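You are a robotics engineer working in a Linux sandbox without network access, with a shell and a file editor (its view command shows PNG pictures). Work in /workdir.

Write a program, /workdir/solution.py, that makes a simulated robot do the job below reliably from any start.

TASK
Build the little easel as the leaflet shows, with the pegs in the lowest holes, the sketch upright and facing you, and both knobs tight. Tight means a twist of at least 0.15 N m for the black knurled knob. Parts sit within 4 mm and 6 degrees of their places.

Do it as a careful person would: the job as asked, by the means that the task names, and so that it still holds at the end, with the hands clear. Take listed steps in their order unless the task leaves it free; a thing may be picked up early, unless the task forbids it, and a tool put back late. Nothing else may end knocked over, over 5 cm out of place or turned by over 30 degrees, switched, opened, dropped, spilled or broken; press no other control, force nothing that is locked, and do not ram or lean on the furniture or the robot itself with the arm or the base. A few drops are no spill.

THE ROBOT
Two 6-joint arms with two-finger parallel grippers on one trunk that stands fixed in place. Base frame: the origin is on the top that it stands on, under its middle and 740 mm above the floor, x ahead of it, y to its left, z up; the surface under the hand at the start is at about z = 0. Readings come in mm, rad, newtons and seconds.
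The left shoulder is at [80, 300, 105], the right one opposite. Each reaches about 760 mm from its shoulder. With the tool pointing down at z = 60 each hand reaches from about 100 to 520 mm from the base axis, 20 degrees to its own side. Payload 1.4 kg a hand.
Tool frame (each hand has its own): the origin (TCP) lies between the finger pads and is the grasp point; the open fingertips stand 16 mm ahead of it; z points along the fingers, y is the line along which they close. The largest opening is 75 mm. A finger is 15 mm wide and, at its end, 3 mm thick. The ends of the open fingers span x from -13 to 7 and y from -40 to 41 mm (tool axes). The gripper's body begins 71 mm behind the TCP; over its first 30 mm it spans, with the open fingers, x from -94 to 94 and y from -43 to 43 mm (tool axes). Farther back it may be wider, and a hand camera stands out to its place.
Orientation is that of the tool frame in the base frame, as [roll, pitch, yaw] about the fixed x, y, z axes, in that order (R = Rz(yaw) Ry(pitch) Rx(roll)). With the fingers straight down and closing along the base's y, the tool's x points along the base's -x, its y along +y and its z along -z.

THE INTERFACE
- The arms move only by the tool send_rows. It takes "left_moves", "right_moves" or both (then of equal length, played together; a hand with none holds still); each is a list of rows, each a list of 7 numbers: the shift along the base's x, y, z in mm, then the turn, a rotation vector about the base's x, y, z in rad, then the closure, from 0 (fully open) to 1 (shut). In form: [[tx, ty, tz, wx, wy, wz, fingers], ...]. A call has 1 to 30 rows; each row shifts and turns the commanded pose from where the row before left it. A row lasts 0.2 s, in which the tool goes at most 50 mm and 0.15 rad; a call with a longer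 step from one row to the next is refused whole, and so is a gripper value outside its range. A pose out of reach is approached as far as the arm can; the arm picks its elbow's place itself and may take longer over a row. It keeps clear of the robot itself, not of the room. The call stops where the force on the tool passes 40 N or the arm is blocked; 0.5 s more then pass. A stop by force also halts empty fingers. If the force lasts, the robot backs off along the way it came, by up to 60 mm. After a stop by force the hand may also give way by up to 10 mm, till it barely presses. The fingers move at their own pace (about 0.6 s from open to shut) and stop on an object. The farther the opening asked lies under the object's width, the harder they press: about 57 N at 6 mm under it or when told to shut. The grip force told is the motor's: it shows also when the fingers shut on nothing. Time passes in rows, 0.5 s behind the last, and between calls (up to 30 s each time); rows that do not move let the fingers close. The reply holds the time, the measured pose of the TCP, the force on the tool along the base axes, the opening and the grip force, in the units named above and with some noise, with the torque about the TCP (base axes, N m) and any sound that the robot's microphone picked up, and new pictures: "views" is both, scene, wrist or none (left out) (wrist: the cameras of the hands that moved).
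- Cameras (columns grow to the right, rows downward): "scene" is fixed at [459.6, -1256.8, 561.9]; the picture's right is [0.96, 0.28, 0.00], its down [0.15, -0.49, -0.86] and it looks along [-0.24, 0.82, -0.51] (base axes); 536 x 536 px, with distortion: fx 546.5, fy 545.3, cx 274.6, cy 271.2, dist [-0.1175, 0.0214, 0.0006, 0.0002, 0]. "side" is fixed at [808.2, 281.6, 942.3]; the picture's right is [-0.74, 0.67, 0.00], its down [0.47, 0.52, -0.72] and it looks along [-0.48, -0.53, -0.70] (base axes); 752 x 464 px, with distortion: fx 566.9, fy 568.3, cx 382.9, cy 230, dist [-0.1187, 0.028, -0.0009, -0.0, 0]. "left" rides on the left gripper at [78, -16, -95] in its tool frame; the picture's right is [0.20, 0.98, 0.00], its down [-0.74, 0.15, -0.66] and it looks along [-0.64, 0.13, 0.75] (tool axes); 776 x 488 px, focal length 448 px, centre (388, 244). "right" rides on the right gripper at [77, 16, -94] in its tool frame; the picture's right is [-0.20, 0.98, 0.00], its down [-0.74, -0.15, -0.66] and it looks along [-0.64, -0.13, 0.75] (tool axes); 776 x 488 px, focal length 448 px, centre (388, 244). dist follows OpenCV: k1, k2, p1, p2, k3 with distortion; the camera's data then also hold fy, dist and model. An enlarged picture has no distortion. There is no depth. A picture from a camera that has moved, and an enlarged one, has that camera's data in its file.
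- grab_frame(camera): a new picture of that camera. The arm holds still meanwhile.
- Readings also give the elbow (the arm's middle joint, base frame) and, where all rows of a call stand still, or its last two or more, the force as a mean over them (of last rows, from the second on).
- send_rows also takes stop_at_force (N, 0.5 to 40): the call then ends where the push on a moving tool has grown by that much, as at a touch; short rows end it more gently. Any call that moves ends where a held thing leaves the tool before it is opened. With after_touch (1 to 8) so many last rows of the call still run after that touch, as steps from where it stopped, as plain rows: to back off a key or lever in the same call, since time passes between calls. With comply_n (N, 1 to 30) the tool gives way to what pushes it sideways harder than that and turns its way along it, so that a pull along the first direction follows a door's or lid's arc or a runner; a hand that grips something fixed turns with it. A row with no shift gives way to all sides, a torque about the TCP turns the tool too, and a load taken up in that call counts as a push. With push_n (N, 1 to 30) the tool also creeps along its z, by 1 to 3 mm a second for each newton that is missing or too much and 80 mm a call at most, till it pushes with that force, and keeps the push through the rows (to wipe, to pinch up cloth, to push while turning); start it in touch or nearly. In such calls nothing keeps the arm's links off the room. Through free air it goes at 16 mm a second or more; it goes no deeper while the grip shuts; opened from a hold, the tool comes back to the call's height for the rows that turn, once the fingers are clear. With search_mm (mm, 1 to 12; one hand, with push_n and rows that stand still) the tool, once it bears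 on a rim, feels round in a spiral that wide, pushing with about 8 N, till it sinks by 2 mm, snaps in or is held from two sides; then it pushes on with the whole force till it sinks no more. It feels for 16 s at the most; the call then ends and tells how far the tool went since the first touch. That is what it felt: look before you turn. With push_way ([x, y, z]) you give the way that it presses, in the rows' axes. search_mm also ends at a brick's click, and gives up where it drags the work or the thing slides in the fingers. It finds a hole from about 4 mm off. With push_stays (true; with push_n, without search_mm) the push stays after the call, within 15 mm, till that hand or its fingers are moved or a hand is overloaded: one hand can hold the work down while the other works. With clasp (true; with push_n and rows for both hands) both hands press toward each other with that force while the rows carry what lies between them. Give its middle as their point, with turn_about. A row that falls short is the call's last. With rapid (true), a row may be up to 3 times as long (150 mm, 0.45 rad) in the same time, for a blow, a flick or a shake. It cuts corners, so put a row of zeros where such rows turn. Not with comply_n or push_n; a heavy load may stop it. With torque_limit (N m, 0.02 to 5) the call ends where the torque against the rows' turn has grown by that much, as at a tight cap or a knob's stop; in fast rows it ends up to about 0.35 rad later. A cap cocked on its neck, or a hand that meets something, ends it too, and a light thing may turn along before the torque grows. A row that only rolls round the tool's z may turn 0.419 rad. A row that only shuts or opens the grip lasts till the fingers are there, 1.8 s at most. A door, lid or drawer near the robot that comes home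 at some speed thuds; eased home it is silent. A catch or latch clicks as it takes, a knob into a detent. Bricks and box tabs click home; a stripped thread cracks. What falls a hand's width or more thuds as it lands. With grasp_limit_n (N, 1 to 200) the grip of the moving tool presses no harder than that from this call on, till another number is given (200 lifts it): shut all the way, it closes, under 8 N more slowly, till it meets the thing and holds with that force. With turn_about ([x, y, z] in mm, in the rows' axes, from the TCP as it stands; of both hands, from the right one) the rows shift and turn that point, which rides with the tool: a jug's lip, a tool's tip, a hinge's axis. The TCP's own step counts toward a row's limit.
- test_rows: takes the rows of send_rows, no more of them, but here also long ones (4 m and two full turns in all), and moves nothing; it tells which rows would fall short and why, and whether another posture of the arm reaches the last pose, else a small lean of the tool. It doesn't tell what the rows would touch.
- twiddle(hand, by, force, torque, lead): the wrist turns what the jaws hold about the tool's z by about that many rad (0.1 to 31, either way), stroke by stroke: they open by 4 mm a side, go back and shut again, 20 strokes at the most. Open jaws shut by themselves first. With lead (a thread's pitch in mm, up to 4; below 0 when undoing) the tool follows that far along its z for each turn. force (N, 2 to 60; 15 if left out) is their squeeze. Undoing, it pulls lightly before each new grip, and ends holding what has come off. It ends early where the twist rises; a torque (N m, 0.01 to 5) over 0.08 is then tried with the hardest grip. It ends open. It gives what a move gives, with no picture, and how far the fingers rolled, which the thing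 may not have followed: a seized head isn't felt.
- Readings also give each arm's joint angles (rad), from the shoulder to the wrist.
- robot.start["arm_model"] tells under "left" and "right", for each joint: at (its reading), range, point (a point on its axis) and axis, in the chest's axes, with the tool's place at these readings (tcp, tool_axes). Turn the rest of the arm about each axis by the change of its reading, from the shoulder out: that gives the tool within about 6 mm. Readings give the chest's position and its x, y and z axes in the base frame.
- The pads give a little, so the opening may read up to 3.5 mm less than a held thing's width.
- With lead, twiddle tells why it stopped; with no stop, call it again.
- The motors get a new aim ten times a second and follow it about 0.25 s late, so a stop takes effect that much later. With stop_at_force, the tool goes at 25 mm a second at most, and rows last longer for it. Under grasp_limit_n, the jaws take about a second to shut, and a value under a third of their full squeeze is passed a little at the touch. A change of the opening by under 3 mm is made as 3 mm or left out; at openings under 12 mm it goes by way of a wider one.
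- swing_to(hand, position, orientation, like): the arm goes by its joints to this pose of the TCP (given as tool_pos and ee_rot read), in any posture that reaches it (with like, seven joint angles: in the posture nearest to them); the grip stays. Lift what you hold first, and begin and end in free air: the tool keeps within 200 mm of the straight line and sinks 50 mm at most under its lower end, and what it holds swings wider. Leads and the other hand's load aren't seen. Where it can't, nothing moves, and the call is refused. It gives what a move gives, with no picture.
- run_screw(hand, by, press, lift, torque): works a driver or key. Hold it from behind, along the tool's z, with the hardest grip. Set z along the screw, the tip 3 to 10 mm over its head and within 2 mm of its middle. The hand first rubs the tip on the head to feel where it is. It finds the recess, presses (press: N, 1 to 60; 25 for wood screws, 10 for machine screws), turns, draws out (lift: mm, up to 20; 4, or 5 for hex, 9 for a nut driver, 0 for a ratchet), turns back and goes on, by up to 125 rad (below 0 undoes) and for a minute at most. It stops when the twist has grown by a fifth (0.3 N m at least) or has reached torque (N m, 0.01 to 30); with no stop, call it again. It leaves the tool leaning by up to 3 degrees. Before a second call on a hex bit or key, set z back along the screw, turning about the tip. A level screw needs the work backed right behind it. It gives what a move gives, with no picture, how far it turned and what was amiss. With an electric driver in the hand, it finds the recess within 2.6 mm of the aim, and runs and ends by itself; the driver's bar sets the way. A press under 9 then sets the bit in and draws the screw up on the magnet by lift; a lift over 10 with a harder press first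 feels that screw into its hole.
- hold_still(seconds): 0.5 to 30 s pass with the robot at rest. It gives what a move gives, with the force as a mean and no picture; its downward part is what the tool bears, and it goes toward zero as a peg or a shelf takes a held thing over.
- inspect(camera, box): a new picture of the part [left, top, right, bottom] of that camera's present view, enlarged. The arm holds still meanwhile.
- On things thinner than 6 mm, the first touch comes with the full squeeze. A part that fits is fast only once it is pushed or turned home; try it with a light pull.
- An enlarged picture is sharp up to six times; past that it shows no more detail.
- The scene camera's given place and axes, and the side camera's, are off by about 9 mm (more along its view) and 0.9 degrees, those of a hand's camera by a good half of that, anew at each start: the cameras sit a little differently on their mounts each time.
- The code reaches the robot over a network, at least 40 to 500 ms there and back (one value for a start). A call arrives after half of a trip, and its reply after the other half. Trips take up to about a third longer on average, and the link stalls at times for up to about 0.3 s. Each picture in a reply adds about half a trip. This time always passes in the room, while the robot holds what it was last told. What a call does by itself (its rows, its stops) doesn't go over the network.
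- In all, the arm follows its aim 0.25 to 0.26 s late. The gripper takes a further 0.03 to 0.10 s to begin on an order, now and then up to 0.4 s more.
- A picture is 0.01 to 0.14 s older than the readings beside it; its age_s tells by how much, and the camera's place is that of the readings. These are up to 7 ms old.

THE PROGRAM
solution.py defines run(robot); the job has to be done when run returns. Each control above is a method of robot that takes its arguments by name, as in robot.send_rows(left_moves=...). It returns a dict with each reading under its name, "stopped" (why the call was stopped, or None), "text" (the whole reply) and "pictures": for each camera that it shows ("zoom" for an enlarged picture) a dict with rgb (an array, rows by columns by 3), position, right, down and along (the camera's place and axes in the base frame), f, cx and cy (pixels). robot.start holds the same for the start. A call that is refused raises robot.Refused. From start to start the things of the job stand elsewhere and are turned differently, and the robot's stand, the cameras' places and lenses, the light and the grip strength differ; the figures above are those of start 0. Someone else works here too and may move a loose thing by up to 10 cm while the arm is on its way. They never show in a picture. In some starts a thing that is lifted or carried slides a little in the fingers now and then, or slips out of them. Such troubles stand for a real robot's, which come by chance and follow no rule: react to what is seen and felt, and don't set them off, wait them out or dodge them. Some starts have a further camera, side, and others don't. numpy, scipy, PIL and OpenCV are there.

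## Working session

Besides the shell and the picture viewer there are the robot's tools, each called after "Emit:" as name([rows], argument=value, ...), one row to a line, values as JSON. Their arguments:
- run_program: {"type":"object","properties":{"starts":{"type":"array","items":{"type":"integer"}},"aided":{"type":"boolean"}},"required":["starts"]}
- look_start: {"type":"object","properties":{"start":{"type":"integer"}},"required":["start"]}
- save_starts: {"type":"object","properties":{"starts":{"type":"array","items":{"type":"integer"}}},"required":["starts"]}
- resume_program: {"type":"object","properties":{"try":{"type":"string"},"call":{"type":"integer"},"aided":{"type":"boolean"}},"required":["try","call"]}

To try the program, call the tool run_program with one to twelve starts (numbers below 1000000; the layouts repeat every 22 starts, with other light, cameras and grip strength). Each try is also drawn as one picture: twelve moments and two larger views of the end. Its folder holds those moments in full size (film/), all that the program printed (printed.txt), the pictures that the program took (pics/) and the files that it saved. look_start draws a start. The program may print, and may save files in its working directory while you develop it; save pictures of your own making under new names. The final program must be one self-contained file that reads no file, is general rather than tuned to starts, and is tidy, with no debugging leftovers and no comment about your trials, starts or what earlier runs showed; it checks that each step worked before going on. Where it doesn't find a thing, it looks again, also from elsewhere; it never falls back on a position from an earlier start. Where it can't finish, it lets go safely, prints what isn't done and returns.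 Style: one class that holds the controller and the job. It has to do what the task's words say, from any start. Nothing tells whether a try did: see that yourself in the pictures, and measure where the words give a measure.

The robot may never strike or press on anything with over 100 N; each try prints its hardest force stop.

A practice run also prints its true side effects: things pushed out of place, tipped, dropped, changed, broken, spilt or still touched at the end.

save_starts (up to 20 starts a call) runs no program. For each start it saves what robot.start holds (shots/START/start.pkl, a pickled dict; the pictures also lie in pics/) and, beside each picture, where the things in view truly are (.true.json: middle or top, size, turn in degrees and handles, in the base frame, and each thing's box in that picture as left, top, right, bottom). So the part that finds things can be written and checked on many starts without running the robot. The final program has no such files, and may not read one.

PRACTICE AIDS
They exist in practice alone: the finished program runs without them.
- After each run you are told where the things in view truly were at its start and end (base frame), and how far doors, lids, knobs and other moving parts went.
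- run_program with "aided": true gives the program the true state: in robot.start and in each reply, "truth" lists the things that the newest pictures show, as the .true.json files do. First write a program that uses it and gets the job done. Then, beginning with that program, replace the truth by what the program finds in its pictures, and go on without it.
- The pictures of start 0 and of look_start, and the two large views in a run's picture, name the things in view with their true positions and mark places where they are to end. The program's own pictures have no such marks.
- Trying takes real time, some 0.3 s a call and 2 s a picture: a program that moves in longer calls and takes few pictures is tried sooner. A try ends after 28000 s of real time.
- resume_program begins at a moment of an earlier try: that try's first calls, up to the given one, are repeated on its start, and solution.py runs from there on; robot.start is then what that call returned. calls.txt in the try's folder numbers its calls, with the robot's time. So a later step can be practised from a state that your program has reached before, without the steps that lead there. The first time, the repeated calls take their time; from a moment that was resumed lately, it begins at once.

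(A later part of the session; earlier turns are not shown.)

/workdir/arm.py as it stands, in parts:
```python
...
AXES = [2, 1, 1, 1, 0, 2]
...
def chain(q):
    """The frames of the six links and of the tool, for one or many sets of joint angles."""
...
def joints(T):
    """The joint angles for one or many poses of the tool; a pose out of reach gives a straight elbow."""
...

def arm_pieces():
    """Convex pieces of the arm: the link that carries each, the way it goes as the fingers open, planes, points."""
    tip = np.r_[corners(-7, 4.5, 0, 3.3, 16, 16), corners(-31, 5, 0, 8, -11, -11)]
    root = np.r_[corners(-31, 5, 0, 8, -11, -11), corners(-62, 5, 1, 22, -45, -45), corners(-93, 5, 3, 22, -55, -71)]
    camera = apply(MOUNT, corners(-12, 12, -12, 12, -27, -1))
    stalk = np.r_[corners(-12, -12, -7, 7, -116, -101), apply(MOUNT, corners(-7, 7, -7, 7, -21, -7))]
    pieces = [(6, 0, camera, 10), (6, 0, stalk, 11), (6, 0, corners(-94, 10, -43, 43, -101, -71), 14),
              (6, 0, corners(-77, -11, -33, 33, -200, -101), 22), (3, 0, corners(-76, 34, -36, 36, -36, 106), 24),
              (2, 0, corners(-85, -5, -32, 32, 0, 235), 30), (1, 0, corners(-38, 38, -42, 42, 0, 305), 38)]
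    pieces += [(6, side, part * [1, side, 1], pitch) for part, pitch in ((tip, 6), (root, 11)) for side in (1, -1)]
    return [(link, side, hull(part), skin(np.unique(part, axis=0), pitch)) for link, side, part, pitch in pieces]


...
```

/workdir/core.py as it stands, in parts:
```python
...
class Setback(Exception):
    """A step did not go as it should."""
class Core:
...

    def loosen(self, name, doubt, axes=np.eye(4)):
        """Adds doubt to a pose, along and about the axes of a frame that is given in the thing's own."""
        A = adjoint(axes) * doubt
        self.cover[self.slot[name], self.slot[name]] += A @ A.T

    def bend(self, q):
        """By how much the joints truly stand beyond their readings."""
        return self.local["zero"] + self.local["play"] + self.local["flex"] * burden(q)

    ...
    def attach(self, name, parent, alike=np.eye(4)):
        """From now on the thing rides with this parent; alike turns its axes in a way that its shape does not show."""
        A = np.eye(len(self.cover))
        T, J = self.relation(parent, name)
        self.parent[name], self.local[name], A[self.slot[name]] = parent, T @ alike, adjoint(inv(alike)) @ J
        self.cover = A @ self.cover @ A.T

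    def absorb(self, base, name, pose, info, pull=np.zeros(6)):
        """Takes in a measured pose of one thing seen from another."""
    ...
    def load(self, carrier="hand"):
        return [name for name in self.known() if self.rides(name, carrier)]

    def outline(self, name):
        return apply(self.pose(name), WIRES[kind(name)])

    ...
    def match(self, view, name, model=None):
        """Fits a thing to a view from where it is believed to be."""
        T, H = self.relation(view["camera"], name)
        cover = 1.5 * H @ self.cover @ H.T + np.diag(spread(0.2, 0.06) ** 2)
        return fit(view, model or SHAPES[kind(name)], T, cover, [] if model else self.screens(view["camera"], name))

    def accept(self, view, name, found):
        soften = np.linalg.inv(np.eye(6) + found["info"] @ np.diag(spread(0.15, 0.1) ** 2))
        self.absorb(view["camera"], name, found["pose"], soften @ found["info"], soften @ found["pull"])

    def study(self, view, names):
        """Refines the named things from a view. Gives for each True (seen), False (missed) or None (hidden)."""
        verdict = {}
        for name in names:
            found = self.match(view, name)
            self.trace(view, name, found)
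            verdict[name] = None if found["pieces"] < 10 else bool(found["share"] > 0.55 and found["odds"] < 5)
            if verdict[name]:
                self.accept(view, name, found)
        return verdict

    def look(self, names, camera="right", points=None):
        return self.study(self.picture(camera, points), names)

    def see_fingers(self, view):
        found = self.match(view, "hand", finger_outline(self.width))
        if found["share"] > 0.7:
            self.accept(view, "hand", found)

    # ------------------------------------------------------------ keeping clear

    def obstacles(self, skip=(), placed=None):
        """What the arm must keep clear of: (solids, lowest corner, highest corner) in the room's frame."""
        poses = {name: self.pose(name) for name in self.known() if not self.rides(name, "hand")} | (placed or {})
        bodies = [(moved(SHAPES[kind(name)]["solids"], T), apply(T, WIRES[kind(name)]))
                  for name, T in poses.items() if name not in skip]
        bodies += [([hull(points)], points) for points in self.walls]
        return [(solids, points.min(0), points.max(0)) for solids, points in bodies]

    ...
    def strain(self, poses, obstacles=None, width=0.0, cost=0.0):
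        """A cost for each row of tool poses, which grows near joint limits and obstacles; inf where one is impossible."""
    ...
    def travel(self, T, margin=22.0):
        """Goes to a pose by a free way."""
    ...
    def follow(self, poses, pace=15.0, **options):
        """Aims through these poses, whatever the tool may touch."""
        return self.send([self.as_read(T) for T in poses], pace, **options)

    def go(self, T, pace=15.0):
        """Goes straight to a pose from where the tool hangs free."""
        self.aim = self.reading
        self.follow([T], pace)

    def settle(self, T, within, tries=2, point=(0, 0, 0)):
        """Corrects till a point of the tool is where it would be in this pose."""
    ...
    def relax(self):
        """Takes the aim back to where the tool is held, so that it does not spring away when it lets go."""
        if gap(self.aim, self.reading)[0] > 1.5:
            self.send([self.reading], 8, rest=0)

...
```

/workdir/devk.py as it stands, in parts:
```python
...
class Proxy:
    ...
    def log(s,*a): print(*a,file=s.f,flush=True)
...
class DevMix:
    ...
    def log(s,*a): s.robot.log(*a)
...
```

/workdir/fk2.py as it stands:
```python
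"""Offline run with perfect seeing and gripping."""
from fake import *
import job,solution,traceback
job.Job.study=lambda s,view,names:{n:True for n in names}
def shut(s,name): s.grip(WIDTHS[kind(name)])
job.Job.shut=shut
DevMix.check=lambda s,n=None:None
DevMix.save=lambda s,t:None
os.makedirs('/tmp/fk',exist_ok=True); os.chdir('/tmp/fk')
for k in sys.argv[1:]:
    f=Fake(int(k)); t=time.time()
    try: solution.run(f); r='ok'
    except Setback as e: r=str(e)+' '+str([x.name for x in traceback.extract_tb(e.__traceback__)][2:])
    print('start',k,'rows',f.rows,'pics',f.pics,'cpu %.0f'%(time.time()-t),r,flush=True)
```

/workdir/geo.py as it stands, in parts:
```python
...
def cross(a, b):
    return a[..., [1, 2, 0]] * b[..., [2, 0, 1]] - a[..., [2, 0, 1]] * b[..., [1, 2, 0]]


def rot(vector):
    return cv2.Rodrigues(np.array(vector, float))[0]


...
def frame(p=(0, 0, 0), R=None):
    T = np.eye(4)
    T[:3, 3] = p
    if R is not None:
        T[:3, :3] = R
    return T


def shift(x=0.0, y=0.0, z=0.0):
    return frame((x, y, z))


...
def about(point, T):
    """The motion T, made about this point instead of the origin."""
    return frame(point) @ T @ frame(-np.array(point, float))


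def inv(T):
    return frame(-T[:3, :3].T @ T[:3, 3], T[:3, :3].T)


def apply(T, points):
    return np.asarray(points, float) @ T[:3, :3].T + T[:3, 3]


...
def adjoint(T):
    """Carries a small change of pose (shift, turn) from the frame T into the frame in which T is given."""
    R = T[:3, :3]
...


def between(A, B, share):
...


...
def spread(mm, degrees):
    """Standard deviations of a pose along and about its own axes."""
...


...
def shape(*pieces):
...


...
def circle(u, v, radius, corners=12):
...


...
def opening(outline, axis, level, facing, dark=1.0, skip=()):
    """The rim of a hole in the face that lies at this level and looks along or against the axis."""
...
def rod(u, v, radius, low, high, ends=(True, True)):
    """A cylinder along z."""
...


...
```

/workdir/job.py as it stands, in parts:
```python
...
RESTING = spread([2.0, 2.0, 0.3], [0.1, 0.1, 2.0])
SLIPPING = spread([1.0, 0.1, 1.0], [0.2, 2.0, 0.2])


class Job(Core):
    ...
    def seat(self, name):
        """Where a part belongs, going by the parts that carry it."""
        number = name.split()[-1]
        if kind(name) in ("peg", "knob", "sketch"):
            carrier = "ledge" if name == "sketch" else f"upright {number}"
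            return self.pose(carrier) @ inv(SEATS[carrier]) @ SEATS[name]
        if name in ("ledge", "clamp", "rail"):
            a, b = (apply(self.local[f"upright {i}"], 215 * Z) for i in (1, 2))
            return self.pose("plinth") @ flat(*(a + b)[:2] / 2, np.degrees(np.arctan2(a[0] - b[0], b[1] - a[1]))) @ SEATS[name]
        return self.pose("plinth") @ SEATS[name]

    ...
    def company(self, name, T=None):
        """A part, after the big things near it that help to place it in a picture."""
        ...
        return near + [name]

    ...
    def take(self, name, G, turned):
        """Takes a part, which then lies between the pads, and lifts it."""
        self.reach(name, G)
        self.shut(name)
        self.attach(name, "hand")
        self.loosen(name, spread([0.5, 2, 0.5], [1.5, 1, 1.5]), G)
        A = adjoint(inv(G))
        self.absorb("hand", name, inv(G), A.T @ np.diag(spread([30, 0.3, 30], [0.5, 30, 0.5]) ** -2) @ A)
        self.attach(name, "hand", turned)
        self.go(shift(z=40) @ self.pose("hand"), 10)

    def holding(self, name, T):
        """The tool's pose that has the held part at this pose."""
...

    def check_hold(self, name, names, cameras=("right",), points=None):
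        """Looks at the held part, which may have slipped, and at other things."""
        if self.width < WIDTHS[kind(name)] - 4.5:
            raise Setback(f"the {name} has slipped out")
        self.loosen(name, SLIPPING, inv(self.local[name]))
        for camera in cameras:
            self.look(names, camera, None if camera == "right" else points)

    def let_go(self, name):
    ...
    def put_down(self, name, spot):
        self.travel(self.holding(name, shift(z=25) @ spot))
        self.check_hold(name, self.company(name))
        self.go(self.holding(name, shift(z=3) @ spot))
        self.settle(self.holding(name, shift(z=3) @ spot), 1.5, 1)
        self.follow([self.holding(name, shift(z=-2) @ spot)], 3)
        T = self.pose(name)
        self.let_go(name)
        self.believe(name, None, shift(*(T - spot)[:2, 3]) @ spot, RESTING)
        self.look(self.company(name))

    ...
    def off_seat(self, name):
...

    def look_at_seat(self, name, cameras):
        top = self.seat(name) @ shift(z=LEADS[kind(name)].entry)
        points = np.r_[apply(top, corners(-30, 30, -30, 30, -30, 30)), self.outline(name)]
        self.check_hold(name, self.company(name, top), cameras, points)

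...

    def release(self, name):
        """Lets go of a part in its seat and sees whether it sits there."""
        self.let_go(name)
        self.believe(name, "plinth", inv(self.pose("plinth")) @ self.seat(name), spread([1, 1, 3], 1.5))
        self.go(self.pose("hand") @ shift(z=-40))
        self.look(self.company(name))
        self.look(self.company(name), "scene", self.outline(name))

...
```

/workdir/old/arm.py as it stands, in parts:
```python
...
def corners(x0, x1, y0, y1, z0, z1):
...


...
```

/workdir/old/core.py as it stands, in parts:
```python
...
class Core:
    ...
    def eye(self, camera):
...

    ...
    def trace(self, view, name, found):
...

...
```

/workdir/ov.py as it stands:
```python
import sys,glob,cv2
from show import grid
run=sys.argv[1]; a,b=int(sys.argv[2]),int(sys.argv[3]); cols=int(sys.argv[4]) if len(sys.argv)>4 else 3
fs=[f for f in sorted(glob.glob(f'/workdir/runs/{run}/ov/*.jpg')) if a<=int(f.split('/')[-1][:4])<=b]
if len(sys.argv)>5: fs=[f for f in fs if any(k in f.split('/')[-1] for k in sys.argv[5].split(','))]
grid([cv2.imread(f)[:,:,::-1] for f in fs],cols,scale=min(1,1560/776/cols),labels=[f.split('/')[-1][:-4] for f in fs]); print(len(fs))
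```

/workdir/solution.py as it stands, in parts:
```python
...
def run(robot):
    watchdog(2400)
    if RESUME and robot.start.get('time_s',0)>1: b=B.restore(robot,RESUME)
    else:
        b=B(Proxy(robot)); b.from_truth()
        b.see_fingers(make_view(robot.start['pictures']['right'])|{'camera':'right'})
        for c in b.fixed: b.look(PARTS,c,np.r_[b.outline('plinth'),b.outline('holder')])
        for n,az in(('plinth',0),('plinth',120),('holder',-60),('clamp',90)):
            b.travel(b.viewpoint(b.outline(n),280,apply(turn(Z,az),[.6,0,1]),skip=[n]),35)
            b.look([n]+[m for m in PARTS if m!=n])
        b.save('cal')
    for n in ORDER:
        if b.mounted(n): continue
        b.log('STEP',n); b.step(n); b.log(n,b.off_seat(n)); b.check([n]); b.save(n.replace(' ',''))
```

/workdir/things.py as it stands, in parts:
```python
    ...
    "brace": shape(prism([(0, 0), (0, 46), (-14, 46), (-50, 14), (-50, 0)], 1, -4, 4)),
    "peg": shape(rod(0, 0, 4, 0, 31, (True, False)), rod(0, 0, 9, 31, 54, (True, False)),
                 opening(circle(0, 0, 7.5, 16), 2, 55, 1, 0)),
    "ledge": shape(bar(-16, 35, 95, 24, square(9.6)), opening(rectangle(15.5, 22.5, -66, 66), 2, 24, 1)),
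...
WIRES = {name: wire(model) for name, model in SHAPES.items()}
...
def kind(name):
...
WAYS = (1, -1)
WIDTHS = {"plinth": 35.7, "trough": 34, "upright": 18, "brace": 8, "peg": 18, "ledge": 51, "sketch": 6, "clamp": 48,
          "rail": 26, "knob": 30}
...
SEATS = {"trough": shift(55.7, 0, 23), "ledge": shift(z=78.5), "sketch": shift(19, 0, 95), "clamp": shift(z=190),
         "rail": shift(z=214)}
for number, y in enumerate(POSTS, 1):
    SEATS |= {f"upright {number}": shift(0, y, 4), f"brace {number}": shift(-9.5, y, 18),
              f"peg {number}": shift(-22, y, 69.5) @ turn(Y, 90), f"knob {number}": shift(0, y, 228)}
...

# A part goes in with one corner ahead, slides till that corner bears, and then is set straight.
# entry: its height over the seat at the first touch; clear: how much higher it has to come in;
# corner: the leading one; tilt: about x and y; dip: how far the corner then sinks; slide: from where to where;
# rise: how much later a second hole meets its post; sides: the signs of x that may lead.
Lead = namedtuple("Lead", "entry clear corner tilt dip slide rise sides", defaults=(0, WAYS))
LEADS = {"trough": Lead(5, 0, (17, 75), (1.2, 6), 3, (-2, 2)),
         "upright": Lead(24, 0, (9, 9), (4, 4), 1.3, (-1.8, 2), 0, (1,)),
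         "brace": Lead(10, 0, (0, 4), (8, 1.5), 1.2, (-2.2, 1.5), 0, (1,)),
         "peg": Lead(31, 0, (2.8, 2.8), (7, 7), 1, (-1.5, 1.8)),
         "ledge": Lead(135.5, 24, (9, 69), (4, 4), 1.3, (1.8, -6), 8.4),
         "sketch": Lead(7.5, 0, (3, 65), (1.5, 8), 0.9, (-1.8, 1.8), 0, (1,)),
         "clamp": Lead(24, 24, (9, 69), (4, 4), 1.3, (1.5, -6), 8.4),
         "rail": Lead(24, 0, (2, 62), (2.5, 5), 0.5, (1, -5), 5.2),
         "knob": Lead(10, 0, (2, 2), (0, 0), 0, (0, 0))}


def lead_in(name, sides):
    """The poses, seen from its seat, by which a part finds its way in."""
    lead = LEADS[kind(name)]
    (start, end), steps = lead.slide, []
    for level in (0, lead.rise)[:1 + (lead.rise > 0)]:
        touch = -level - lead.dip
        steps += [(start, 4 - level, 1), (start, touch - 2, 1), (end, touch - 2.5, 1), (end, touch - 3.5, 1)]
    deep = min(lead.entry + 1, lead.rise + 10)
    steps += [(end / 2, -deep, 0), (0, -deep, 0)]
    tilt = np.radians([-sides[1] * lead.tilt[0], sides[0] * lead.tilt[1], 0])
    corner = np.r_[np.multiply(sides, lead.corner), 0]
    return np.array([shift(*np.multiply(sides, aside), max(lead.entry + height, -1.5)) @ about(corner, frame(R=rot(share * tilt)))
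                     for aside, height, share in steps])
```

View /workdir/m.png

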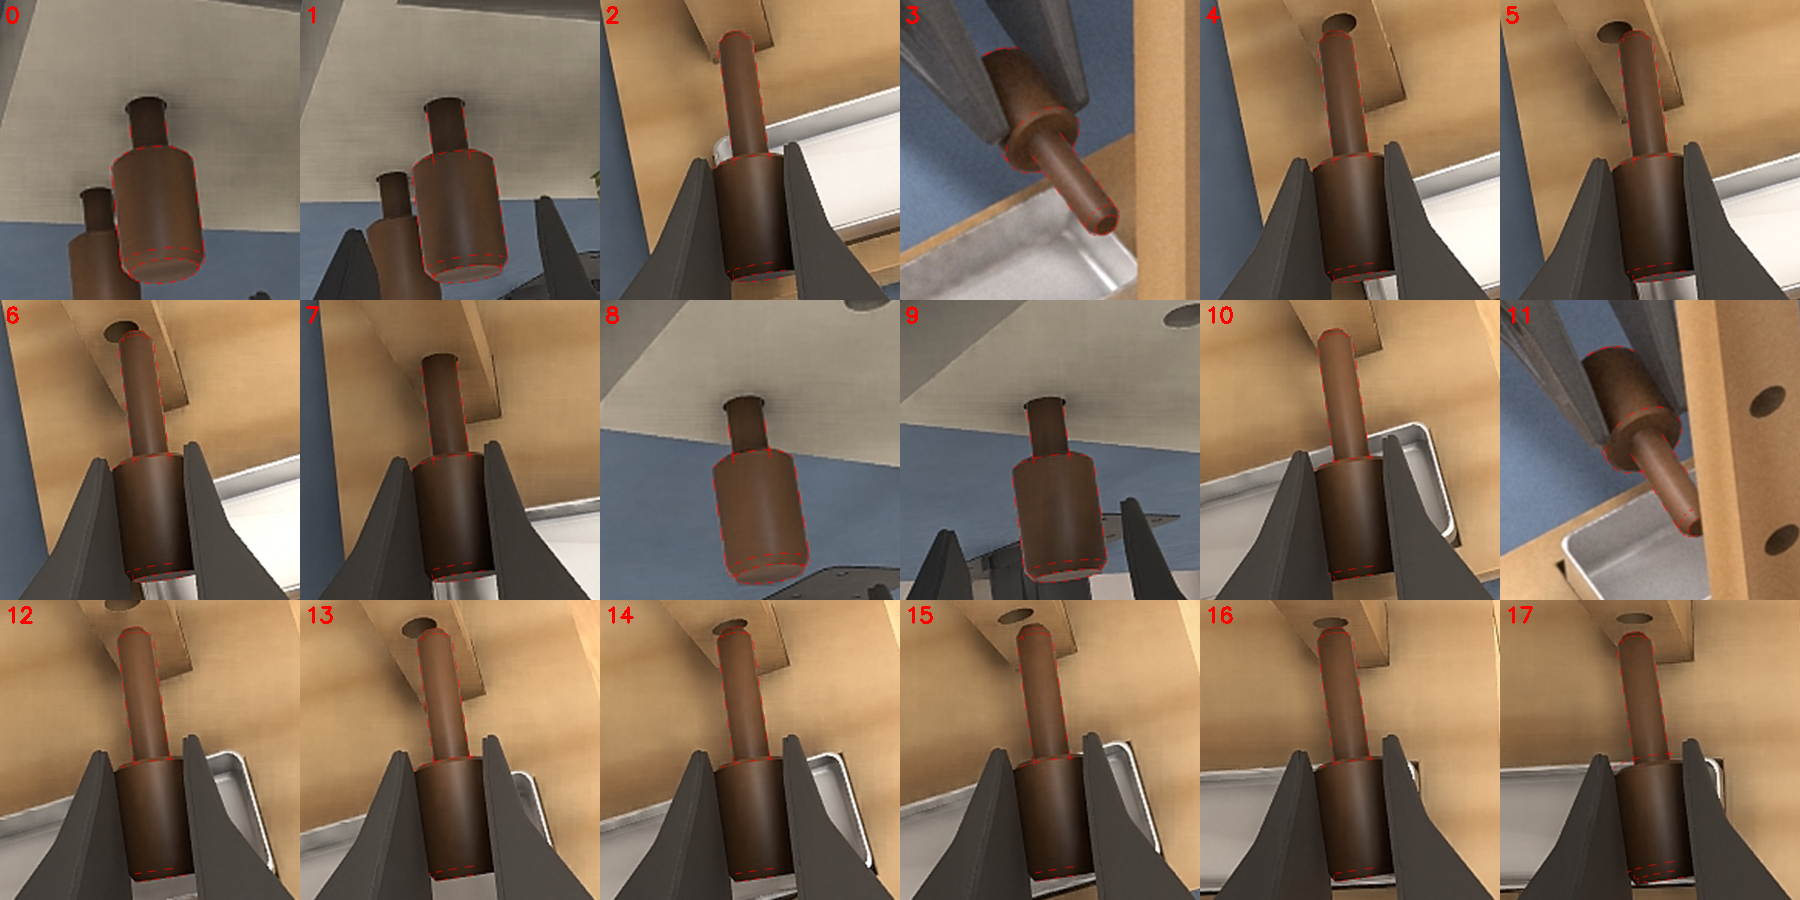

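```bash
cd /workdir; python3 - <<'E'
s=open('things.py').read()
s=s.replace('''    "peg": shape(rod(0, 0, 4, 0, 31, (True, False)), rod(0, 0, 9, 31, 54, (True, False)),
                 opening(circle(0, 0, 7.5, 16), 2, 55, 1, 0)),''','''    "peg": shape(rod(0, 0, 2.55, 0, 1.7, (True, False)), rod(0, 0, 4, 1.7, 30.9, (False, False)),
                 rod(0, 0, 9, 30.9, 53.5, (True, False)), rod(0, 0, 7.45, 53.5, 55, (False, True))),''')
s=s.replace('shift(-9.5, y, 18)','shift(-9.5, y, 16)')
a=s.index("# A part goes in with one corner")
s=s[:a]+'''# A part goes in with one corner ahead, slides till that corner bears, and then is set straight.
# entry: its height over the seat at the first touch; clear: how much higher it has to come in;
# corner: the leading one; tilt: about x and y; dip: how far the corner then sinks; slide: from where to where;
# stroke: how far it is pushed between two looks; rise: how much later a second hole meets its post;
# sides: the signs of x that may lead.
Lead = namedtuple("Lead", "entry clear corner tilt dip slide stroke rise sides", defaults=(0, WAYS))
LEADS = {"trough": Lead(5, 0, (17, 75), (1.2, 6), 3, (-2, 2), 10),
         "upright": Lead(24, 0, (9, 9), (4, 4), 1.3, (-1.8, 2), 20, 0, (1,)),
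         "brace": Lead(12, 0, (0, 4), (8, 1.5), 1.2, (-2.2, 1.5), 12, 0, (1,)),
         "peg": Lead(31, 0, (2, 2), (3, 3), 0.8, (-1, 1.2), 9),
         "ledge": Lead(135.5, 24, (9, 69), (4, 4), 1.3, (1.8, -6), 45, 8.4),
         "sketch": Lead(7.5, 0, (3, 65), (1.5, 8), 0.9, (-1.8, 1.8), 10, 0, (1,)),
         "clamp": Lead(24, 24, (9, 69), (4, 4), 1.3, (1.5, -6), 20, 8.4),
         "rail": Lead(24, 0, (2, 62), (2.5, 5), 0.5, (1, -5), 20, 5.2),
         "knob": Lead(10, 0, (2, 2), (0, 0), 0, (0, 0), 5)}


def lead_in(name, sides):
    """How a part finds its way in: poses seen from its seat, each with how far it is pressed on, and at which point."""
    lead = LEADS[kind(name)]
    (start, end), steps = lead.slide, []
    corner = np.r_[np.multiply(sides, lead.corner), 0]
    for level, point in ((0, corner), (lead.rise, corner * [1, -1, 1]))[:1 + (lead.rise > 0)]:
        touch = -level - lead.dip
        steps += [(start, 4 - level, 1, 0, point), (start, touch, 1, 0, point), (start, touch, 1, 2, point),
                  (end, touch, 1, 2.5, point), (end, touch - 1.5, 1, 2, point)]
    deep = min(lead.entry, lead.rise + min(8, lead.stroke / 2))
    steps += [(end / 2, 1 - deep, 0, 2, point), (0, -deep, 0, 2, point)]
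    tilt = np.radians([-sides[1] * lead.tilt[0], sides[0] * lead.tilt[1], 0])
    return [(shift(*np.multiply(sides, aside), lead.entry + height) @ about(corner, frame(R=rot(share * tilt))), depth, point)
            for aside, height, share, depth, point in steps]
'''
open('things.py','w').write(s)

s=open('arm.py').read()
s=s.replace("MOUNT = ","GIVE = 1 / np.array([350, 350, 350, 35, 35, 35])\nMOUNT = ",1)
s=s.replace('''def arm_pieces():''','''def pressing(T, point, way, depth):
    """The aim that makes the soft arm, with its tool at T, push a point of the room straight along a way."""
    q = joints(T)
    F = chain(q)[:6]
    lever = cross(F[np.arange(6), :3, AXES], point - F[:, :3, 3]) @ way
    return chain(q + depth * GIVE * lever / (GIVE @ lever ** 2))[6]


def arm_pieces():''')
open('arm.py','w').write(s)

s=open('core.py').read()
a=s.index("    def loosen("); b=s.index("    def bend(")
s=s[:a]+'''    def loosen(self, name, share=1.0):
        """Adds to a thing's doubt a share of how it may have moved unnoticed: slipped, been pushed or settled."""
        parent, T = self.parent[name], self.local[name]
        if parent == "hand":
            A = adjoint(inv(T)) * spread([4, 0.3, 4], [0.8, 6, 0.8])
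        elif parent is None:
            A = adjoint(inv(T) @ frame(self.outline(name).mean(0))) * spread([10, 10, 0.2], [0.1, 0.1, 5])
        else:
            A = np.diag(spread([1, 1, 1 if kind(name) == "upright" else 4], 2))
        self.cover[self.slot[name], self.slot[name]] += share ** 2 * A @ A.T

'''+s[b:]
a=s.index("    def study("); b=s.index("    def look(")
s=s[:a]+'''    def study(self, view, names):
        """Refines the named things from a view. Gives for each True (seen), False (missed) or None (hidden)."""
        verdict = {}
        for name in names:
            found, cover = self.match(view, name), self.cover.copy()
            if found["pieces"] >= 10 and name != "holder" and (found["share"] < 0.8 or found["odds"] > 4):
                self.loosen(name)
                wider = self.match(view, name)
                if wider["pieces"] >= 14 and wider["share"] > max(0.7, found["share"] + (-0.02 if found["odds"] > 4 else 0.12)):
                    found = wider
                    self.log("   wider", name)
                else:
                    self.cover = cover
            self.trace(view, name, found)
            verdict[name] = None if found["pieces"] < 10 else bool(found["share"] > 0.55 and found["odds"] < 5.5)
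            if verdict[name]:
                self.accept(view, name, found)
        return verdict

'''+s[b:]
s=s.replace('''        soften = np.linalg.inv(np.eye(6) + found["info"] @ np.diag(spread(0.15, 0.1) ** 2))
''','''        flaws, ray = np.diag(spread(0.15, 0.1) ** 2), inv(found["pose"])[:3, 3]
        flaws[:3, :3] += np.outer(ray, ray) * (0.2 / np.ptp(WIRES.get(kind(name), 100 * np.eye(3)), axis=0).max()) ** 2
        soften = np.linalg.inv(np.eye(6) + found["info"] @ flaws)
''')
open('core.py','w').write(s)

s=open('job.py').read()
s=s.replace("SLIPPING = spread([1.0, 0.1, 1.0], [0.2, 2.0, 0.2])\n","")
s=s.replace('''            a, b = (apply(self.local[f"upright {i}"], 215 * Z) for i in (1, 2))''','''            level = np.clip(self.pose(name)[2, 3], SEATS[name][2, 3], 225)
            a, b = (apply(self.local[f"upright {i}"], level * Z) for i in (1, 2))''')
s=s.replace('''        self.attach(name, "hand")
        self.loosen(name, spread([0.5, 2, 0.5], [1.5, 1, 1.5]), G)
        A = adjoint(inv(G))
        self.absorb("hand", name, inv(G), A.T @ np.diag(spread([30, 0.3, 30], [0.5, 30, 0.5]) ** -2) @ A)
        self.attach(name, "hand", turned)
''','''        self.attach(name, "hand")
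        A = adjoint(G) * spread([0.5, 2, 0.5], [1.5, 1, 1.5])
        self.cover[self.slot[name], self.slot[name]] += A @ A.T
        A = adjoint(inv(G))
        self.absorb("hand", name, inv(G), A.T @ np.diag(spread([30, 0.3, 30], [0.5, 30, 0.5]) ** -2) @ A)
        self.attach(name, "hand", turned)
''')
s=s.replace('''    def check_hold(self, name, names, cameras=("right",), points=None):
        """Looks at the held part, which may have slipped, and at other things."""
        if self.width < WIDTHS[kind(name)] - 4.5:
            raise Setback(f"the {name} has slipped out")
        self.loosen(name, SLIPPING, inv(self.local[name]))
        for camera in cameras:
            self.look(names, camera, None if camera == "right" else points)
''','''    def check_hold(self, name, slip):
        """Allows for a slip of the held part."""
        if self.width < WIDTHS[kind(name)] - 4.5:
            raise Setback(f"the {name} has slipped out")
        self.loosen(name, slip)
''')
s=s.replace('''        self.check_hold(name, self.company(name))
''','''        self.check_hold(name, 0.25)
        self.look(self.company(name))
''')
a=s.index("    def look_at_seat("); b=s.index("    def release(")
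s=s[:a]+'''    def look_at_seat(self, name, all_round=False, slip=0.05):
        """Looks at the held part and at where it goes, with the hand's camera or with all."""
        top = self.seat(name) @ shift(z=np.clip(self.off_seat(name)[2], 0, LEADS[kind(name)].entry))
        points = np.r_[apply(top, corners(-30, 30, -30, 30, -50, 30)), self.outline(name)]
        self.check_hold(name, slip)
        names = self.company(name, top)
        self.look(names)
        for camera in self.fixed if all_round else ():
            self.look(names, camera, points)

    def hover(self, name, pose):
        """Brings the held part to a pose, seen from its seat, by what the cameras show."""
        tip = self.local[name][:3, 3]
        self.go(self.holding(name, self.seat(name) @ pose), 10)
        for number in range(3):
            self.settle(self.holding(name, self.seat(name) @ pose), 1.0, 2, tip)
            self.look_at_seat(name, number == 0)
            miss = (inv(self.seat(name)) @ self.pose(name) - pose)[:3, 3]
            self.log("hover", name, miss)
            if np.linalg.norm(miss * [1, 1, 0.6]) < 1.5:
                break
        self.settle(self.holding(name, self.seat(name) @ pose), 1.0, 1, tip)

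    def lead(self, name, way, pace):
        """Moves the held part along a way like that of lead_in, and allows for what its touch may have shifted."""
        seat = self.seat(name)
        self.follow([pressing(self.holding(name, seat @ pose), apply(seat @ pose, point), -seat[:3, 2], depth)
                     for pose, depth, point in way], pace)
        self.loosen("plinth", 0.15)
        for other in self.load("plinth"):
            self.loosen(other, 0.4 if kind(other) == "upright" else 0.1)

    def push_home(self, name):
        """Pushes a part that has found its way in down to its seat, wiggling it where it sticks."""
        before, stalls = np.inf, 0
        for _ in range(12):
            now = inv(self.seat(name)) @ self.pose(name)
            left = now[2, 3]
            stalls += left > before - 2
            if left < 1.2 + 0.4 * stalls or stalls > 3:
                break
            before, goal = left, frame(now[:3, 3] * max(1 - LEADS[kind(name)].stroke / left, 0))
            wiggle, way = 0.7 * stalls + (kind(name) == "peg"), []
            for share in np.arange(1, 13) / 12:
                aside = wiggle * (share < 1) * np.array([np.cos(4 * np.pi * share), np.sin(4 * np.pi * share)])
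                pose = frame(between(now, goal, share)[:3, 3], between(now, goal, min(3 * share, 1))[:3, :3])
                way.append((shift(*aside) @ pose, 2 * min(3 * share, 1), np.zeros(3)))
            self.relax()
            self.lead(name, way, 6)
            self.look_at_seat(name, kind(name) == "ledge", 0.15)
            self.log("pushed", name, self.off_seat(name))
        return self.off_seat(name)[2] < 3

    def insert(self, name):
        """Leads the held part into its seat."""
        lead = LEADS[kind(name)]
        ways = [lead_in(name, (x, y)) for x in lead.sides for y in WAYS]
        tools = self.seat(name) @ np.array([[way[0][0], way[-3][0]] for way in ways]) @ inv(self.local[name])
        cost = self.strain(tools, self.obstacles(), self.width)
        if lead.rise:
            cost += [20 * (way[0][2] @ inv(self.local[name])[:3, 2] < 0) for way in ways]
        ways = [ways[i] for i in np.argsort(cost) if cost[i] <= cost.min() + 10]
        self.log("ways", cost)
        above = self.seat(name) @ shift(z=lead.clear + 14) @ ways[0][0][0]
        self.travel(self.holding(name, above))
        self.look_at_seat(name, True, 0.25)
        if lead.clear:
            self.settle(self.holding(name, self.seat(name) @ shift(z=lead.clear + 8) @ ways[0][0][0]), 2, 2, self.local[name][:3, 3])
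        for attempt in range(8):
            aside = shift(*self.random.normal(size=2) * min(attempt / 3, 1))
            way = [(aside @ pose, depth, point) for pose, depth, point in ways[attempt % len(ways)]]
            self.hover(name, way[0][0])
            self.lead(name, way[1:], 2.5)
            self.look_at_seat(name, bool(lead.rise), 0.15)
            self.log("led in", name, self.off_seat(name))
            if self.off_seat(name)[2] < (lead.entry - lead.rise / 2 + way[-1][0][2, 3]) / 2 and self.push_home(name):
                return
            self.relax()
            self.follow([self.holding(name, self.seat(name) @ shift(z=lead.entry + 5))], 6)
        raise Setback(f"the {name} does not go in")

'''+s[b:]
open('job.py','w').write(s)
E
sed -i "s#^RESUME=.*#RESUME='/workdir/runs/018_start0/ck_brace2.pkl'#" solution.py; timeout 200 python3 fk2.py 0; grep "ways\|led in\|pushed" /tmp/fk/log.txt
```

```text
start 0 rows 2168 pics 198 cpu 32 ok
ways [1.04 1.05 1.05 1.06]
led in trough [-1.15 -1.63 -1.18 -0.49  0.29  0.  ]
ways [0.42 0.42]
led in upright 1 [-1.08 -0.64 14.03 -0.07  0.49 -0.15]
pushed upright 1 [-1.13 -0.56 -2.06 -0.02  0.51 -0.16]
ways [0.42 0.42]
led in upright 2 [-0.91 -0.61 14.02 -0.13  0.41 -0.08]
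pushed upright 2 [-0.95 -0.57 -2.06 -0.09  0.43 -0.09]
ways [1.76 1.76]
led in brace 1 [-1.76 -0.7   3.88 -0.18  0.56 -0.01]
pushed brace 1 [-1.75 -0.81 -2.11 -0.21  0.56 -0.  ]
ways [1.76 1.76]
led in brace 2 [-1.38 -0.62  3.88 -0.19  0.44 -0.01]
pushed brace 2 [-1.37 -0.71 -2.11 -0.21  0.44 -0.  ]
ways [0.63 0.42 0.42 0.42]
led in peg 1 [-2.1  -0.6  24.46  0.03  0.58 -0.32]
pushed peg 1 [-3.43 -1.06 13.4   0.01  0.59 -0.31]
pushed peg 1 [-3.26 -1.05  2.34 -0.01  0.6  -0.28]
pushed peg 1 [-2.14 -0.71 -2.06 -0.01  0.6  -0.27]
ways [0.9  0.42 0.68 0.42]
led in peg 2 [-1.48 -0.43 24.44 -0.06  0.45 -0.11]
pushed peg 2 [-2.42 -0.74 13.37 -0.08  0.45 -0.1 ]
pushed peg 2 [-2.28 -0.73  2.29 -0.09  0.46 -0.09]
pushed peg 2 [-1.5  -0.5  -2.07 -0.1   0.46 -0.09]
ways [ 0.42 20.42  0.42 22.59]
led in ledge [ -0.09  -2.54 116.61  -0.51  -0.24  -0.02]
pushed ledge [-0.21 -3.84 69.77 -0.38 -0.19 -0.02]
pushed ledge [-0.18 -3.72 22.94 -0.38 -0.19 -0.02]
pushed ledge [-0.08 -2.4  -1.84 -0.38 -0.19 -0.02]
ways [0.42 0.42]
led in sketch [ 0.34 -2.32  0.96 -0.51 -0.09  0.03]
ways [ 0.42 20.42  0.42 20.42]
led in clamp [-0.08 -2.42  5.02 -0.62 -0.27 -0.09]
pushed clamp [-0.12 -2.64 -1.78 -0.54 -0.21 -0.05]
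ways [ 0.42 20.42  0.8  20.42]
led in rail [ 0.47 -1.43  8.   -0.65 -0.24  0.01]
pushed rail [ 0.39 -1.65 -2.1  -0.58 -0.17  0.04]
ways [0.72 0.72 0.72 0.72]
led in knob 1 [ 0.5  -1.77  5.53 -0.63 -0.21  0.06]
pushed knob 1 [ 0.59 -1.96 -1.46 -0.63 -0.22  0.06]
ways [0.51 0.51 0.51 0.51]
led in knob 2 [ 0.25 -1.39  5.52 -0.55 -0.13  0.03]
pushed knob 2 [ 0.3  -1.54 -1.47 -0.55 -0.13  0.03]
```

```bash
cd /workdir; python3 - <<'E'
s=open('job.py').read()
s=s.replace("way.append((shift(*aside) @ pose, 2 * min(3 * share, 1), np.zeros(3)))","way.append((shift(*aside) @ pose, 2 * (stalls > 0 or pose[2, 3] < 0.5), np.zeros(3)))")
open('job.py','w').write(s)
s=open('things.py').read()
s=s.replace("(end / 2, 1 - deep, 0, 2, point), (0, -deep, 0, 2, point)]","(end / 2, 1 - deep, 0, 1.5, point), (0, -deep, 0, 1.5 * (deep == lead.entry), point)]")
open('things.py','w').write(s)
E
sed -i "s/^    for n in ORDER:/    for n in ORDER[:-2]:/" solution.py
```

```text
(no output)
```

Emit:
resume_program(try="018_start0", call=184, aided=true)

```text
start 0: the program crashed; ended at 723 s after 289 calls; force stops 0; side effects: easel peg1 is still touched; picture: runs/019_start0/film.png
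truly, at the start (base frame, mm): easel plinth middle [273.0, -285.0, 14.0], turned 92.0 degrees; easel upright middle [326.0, -451.0, 9.0], turned 82.0 degrees; easel brace middle [240.0, -95.0, 31.0], turned 90.0 degrees; ledge peg middle [245.0, -8.0, 31.0], turned 90.0 degrees; easel upright middle [334.0, -513.0, 9.0], turned 88.0 degrees; easel brace middle [240.0, -50.0, 31.0], turned 90.0 degrees; ledge peg middle [245.0, 36.0, 31.0], turned 90.0 degrees; dust trough middle [409.0, -305.0, 8.0], turned 84.0 degrees; easel ledge middle [186.0, -681.0, 12.0], turned 86.0 degrees; cornfield sketch middle [180.0, -30.0, 56.0], turned 90.0 degrees; dark clamp bar middle [284.0, -648.0, 10.0], turned 88.0 degrees; easel top rail middle [376.0, -685.0, 7.0], turned 75.0 degrees; black knurled knob middle [374.0, -96.0, 8.0], turned 114.0 degrees; black knurled knob middle [312.0, -52.0, 8.0], turned 95.0 degrees
truly, at the end (base frame, mm): easel plinth middle [348.0, -272.0, 14.0], turned -3.0 degrees; easel upright middle [288.0, -263.0, 121.0], turned 178.0 degrees; easel brace middle [290.0, -228.0, 39.0], turned -2.0 degrees; ledge peg middle [288.0, -272.0, 70.0], turned 177.0 degrees; easel upright middle [408.0, -268.0, 121.0], turned 177.0 degrees; easel brace middle [410.0, -233.0, 39.0], turned -3.0 degrees; ledge peg middle [408.0, -306.0, 76.0], turned 179.0 degrees; dust trough middle [346.0, -322.0, 31.0], turned -3.0 degrees; easel ledge middle [186.0, -681.0, 12.0], turned 86.0 degrees; cornfield sketch middle [180.0, -30.0, 56.0], turned 90.0 degrees; dark clamp bar middle [284.0, -648.0, 10.0], turned 88.0 degrees; easel top rail middle [376.0, -685.0, 7.0], turned 75.0 degrees; black knurled knob middle [374.0, -96.0, 8.0], turned 114.0 degrees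; black knurled knob middle [312.0, -52.0, 8.0], turned 95.0 degrees
peg 1 TRUE[  8.9 -59.2  70. ] err[-6.4 -7.9  6.5] yaw179 tilt92
CK peg1 call 308 t 486 real 452 send 345 grab 55 insp 22
Traceback (most recent call last):
  File "solution.py", line 19, in run
    b.log('STEP',n); b.step(n); b.log(n,b.off_seat(n)); b.check([n]); b.save(n.replace(' ',''))
                     ~~~~~~^^^
  File "/workdir/job.py", line 354, in step
    self.insert(name)
    ~~~~~~~~~~~^^^^^^
  File "/workdir/job.py", line 264, in insert
    raise Setback(f"the {name} does not go in")
core.Setback: the peg 2 does not go in
```

```bash
cd /workdir; grep "hover\|led in\|pushed\|ways\|wider\|STEP\|see .* peg\|^peg" runs/019_start0/log.txt | cut -c1-120 | head -70;  python3 ov.py 019_start0 205 262 5 right
```

```text
STEP peg 1
   see right peg 1: share 0.94 n 36 odds 0.3 d [ 0.   0.1 -0.1] [ 0.   0.1 -0. ]
   see right peg 1: share 0.95 n 42 odds 0.3 d [ 0.   0.2 -0. ] [ 0.1  0.1 -0. ]
ways [0.6  0.42 0.42 0.42]
   see right peg 1: share 0.95 n 39 odds 0.9 d [0.3 0.1 1.9] [-0.  -0.5  0. ]
   see scene peg 1: share 0.00 n 0 odds 0.0 d [-0. -0.  0.] [0. 0. 0.]
   see side peg 1: share 0.98 n 44 odds 0.5 d [-0.1  0.2  0.1] [-0.1  0.2  0. ]
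   see right peg 1: share 0.95 n 39 odds 0.3 d [0.1 0.  0. ] [0.  0.1 0. ]
   see scene peg 1: share 0.00 n 0 odds 0.0 d [-0.  0.  0.] [0. 0. 0.]
   see side peg 1: share 0.96 n 25 odds 0.6 d [-0.3 -0.1  0.1] [ 0.   0.1 -0. ]
hover peg 1 [-0.94  1.56  1.  ]
   see right peg 1: share 0.92 n 39 odds 0.3 d [ 0.1  0.  -0. ] [ 0.  0. -0.]
hover peg 1 [0.84 0.71 0.34]
   see right peg 1: share 0.97 n 30 odds 0.2 d [ 0.1 -0.  -0.1] [ 0. -0. -0.]
led in peg 1 [-0.41  0.23 28.49 -0.04  0.08  1.33]
   see right peg 1: share 1.00 n 26 odds 0.3 d [ 0.1 -0.  -0. ] [-0.1  0.2  0. ]
pushed peg 1 [ 0.    0.16 21.03 -0.48 -0.45 -0.84]
   see right peg 1: share 0.95 n 22 odds 0.2 d [ 0.2 -0.  -0. ] [-0.   0.2  0. ]
pushed peg 1 [ 0.26  0.22 13.46 -0.32 -0.81 -0.15]
   see right peg 1: share 0.94 n 18 odds 0.4 d [0.2 0.1 0. ] [-0.  -0.3  0. ]
pushed peg 1 [ 0.9   0.19  4.54 -0.31 -1.56  0.08]
   see right peg 1: share 0.94 n 16 odds 0.2 d [0.1 0.  0. ] [-0.  -0.1  0. ]
pushed peg 1 [ 0.34  0.13  2.87 -0.54  0.1  -0.26]
   see right peg 1: share 0.89 n 18 odds 0.3 d [0.1 0.1 0. ] [-0.  -0.1  0. ]
pushed peg 1 [ 0.63  0.08  2.98 -0.65 -0.69  0.5 ]
   see right peg 1: share 0.89 n 18 odds 0.3 d [0.  0.1 0. ] [-0.  -0.1  0. ]
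pushed peg 1 [ 0.79 -0.04  2.98 -0.9  -0.86  0.41]
   see right peg 1: share 0.89 n 18 odds 0.2 d [-0.   0.1  0. ] [ 0.  -0.1  0. ]
pushed peg 1 [ 0.84 -0.09  3.12 -1.23 -1.12  0.29]
   see right peg 1: share 0.44 n 39 odds 0.2 d [-0.   0.1 -0. ] [-0.   0.1  0. ]
   see scene peg 1: share 0.00 n 0 odds 0.0 d [ 0. -0. -0.] [0. 0. 0.]
   wider plinth
   see side peg 1: share 0.95 n 22 odds 0.4 d [-0.   0.3  0.2] [0.1 0.4 0. ]
hover peg 1 [ -1.06   0.94 -30.46]
   wider plinth
   see right peg 1: share 0.94 n 18 odds 0.1 d [-0.  0.  0.] [-0. -0.  0.]
hover peg 1 [ -2.8    2.34 -30.85]
   wider plinth
   see right peg 1: share 0.94 n 18 odds 0.1 d [-0.  0.  0.] [0. 0. 0.]
hover peg 1 [ -3.82   2.16 -30.52]
   wider upright 1
   see right peg 1: share 0.89 n 18 odds 0.1 d [-0.  0.  0.] [0.  0.1 0. ]
led in peg 1 [ 0.96  0.97  4.89  2.21 -2.99 -0.89]
   wider plinth
   see right peg 1: share 0.89 n 18 odds 0.2 d [-0.1  0.1 -0. ] [-0.   0.2  0. ]
pushed peg 1 [ 1.4  -0.53  3.33 -2.54 -1.97 -0.3 ]
   wider plinth
   see right peg 1: share 0.94 n 17 odds 0.3 d [-0.1  0.   0.1] [0.  0.4 0. ]
pushed peg 1 [ 2.16 -0.93  3.02 -3.42 -3.53 -0.92]
   wider plinth
   see right peg 1: share 0.94 n 17 odds 0.2 d [-0.1  0.   0. ] [0.  0.3 0. ]
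pushed peg 1 [ 2.07 -0.97  3.06 -3.47 -3.71 -0.75]
   wider plinth
   see right peg 1: share 0.91 n 11 odds 0.2 d [0.  0.  0.1] [0.  0.2 0. ]
pushed peg 1 [ 2.53 -1.07  3.2  -3.58 -4.23 -0.6 ]
   wider plinth
   wider upright 1
   see right peg 1: share 1.00 n 18 odds 0.6 d [-0.3 -0.1  0.2] [ 0.  -0.1 -0.1]
   see scene peg 1: share 0.00 n 0 odds 0.0 d [-0.  0.  0.] [0. 0. 0.]
   see side peg 1: share 0.95 n 20 odds 1.5 d [-1.3 -0.2  0.2] [-0.2  1.   0. ]
hover peg 1 [ -0.36   1.84 -30.47]
   see right peg 1: share 0.44 n 34 odds 0.3 d [ 0.  -0.1 -0.1] [ 0.  0. -0.]
hover peg 1 [-1.7   8.26 -1.16]
   see right peg 1: share 0.47 n 34 odds 0.4 d [ 0.  0. -0.] [ 0.2 -0.  -0. ]
hover peg 1 [-1.16  4.68 -0.04]
   see right peg 1: share 0.60 n 25 odds 0.4 d [ 0.2  0.  -0.1] [ 0.1 -0.1 -0. ]
led in peg 1 [ 0.63 -3.53 28.39  0.57 -0.64 -1.3 ]
   wider plinth
   see right peg 1: share 0.92 n 12 odds 0.3 d [ 0.1 -0.1 -0. ] [ 0.  -0.1 -0. ]
pushed peg 1 [ 0.11 -0.6   3.08 -2.37  0.49 -4.48]
16
```

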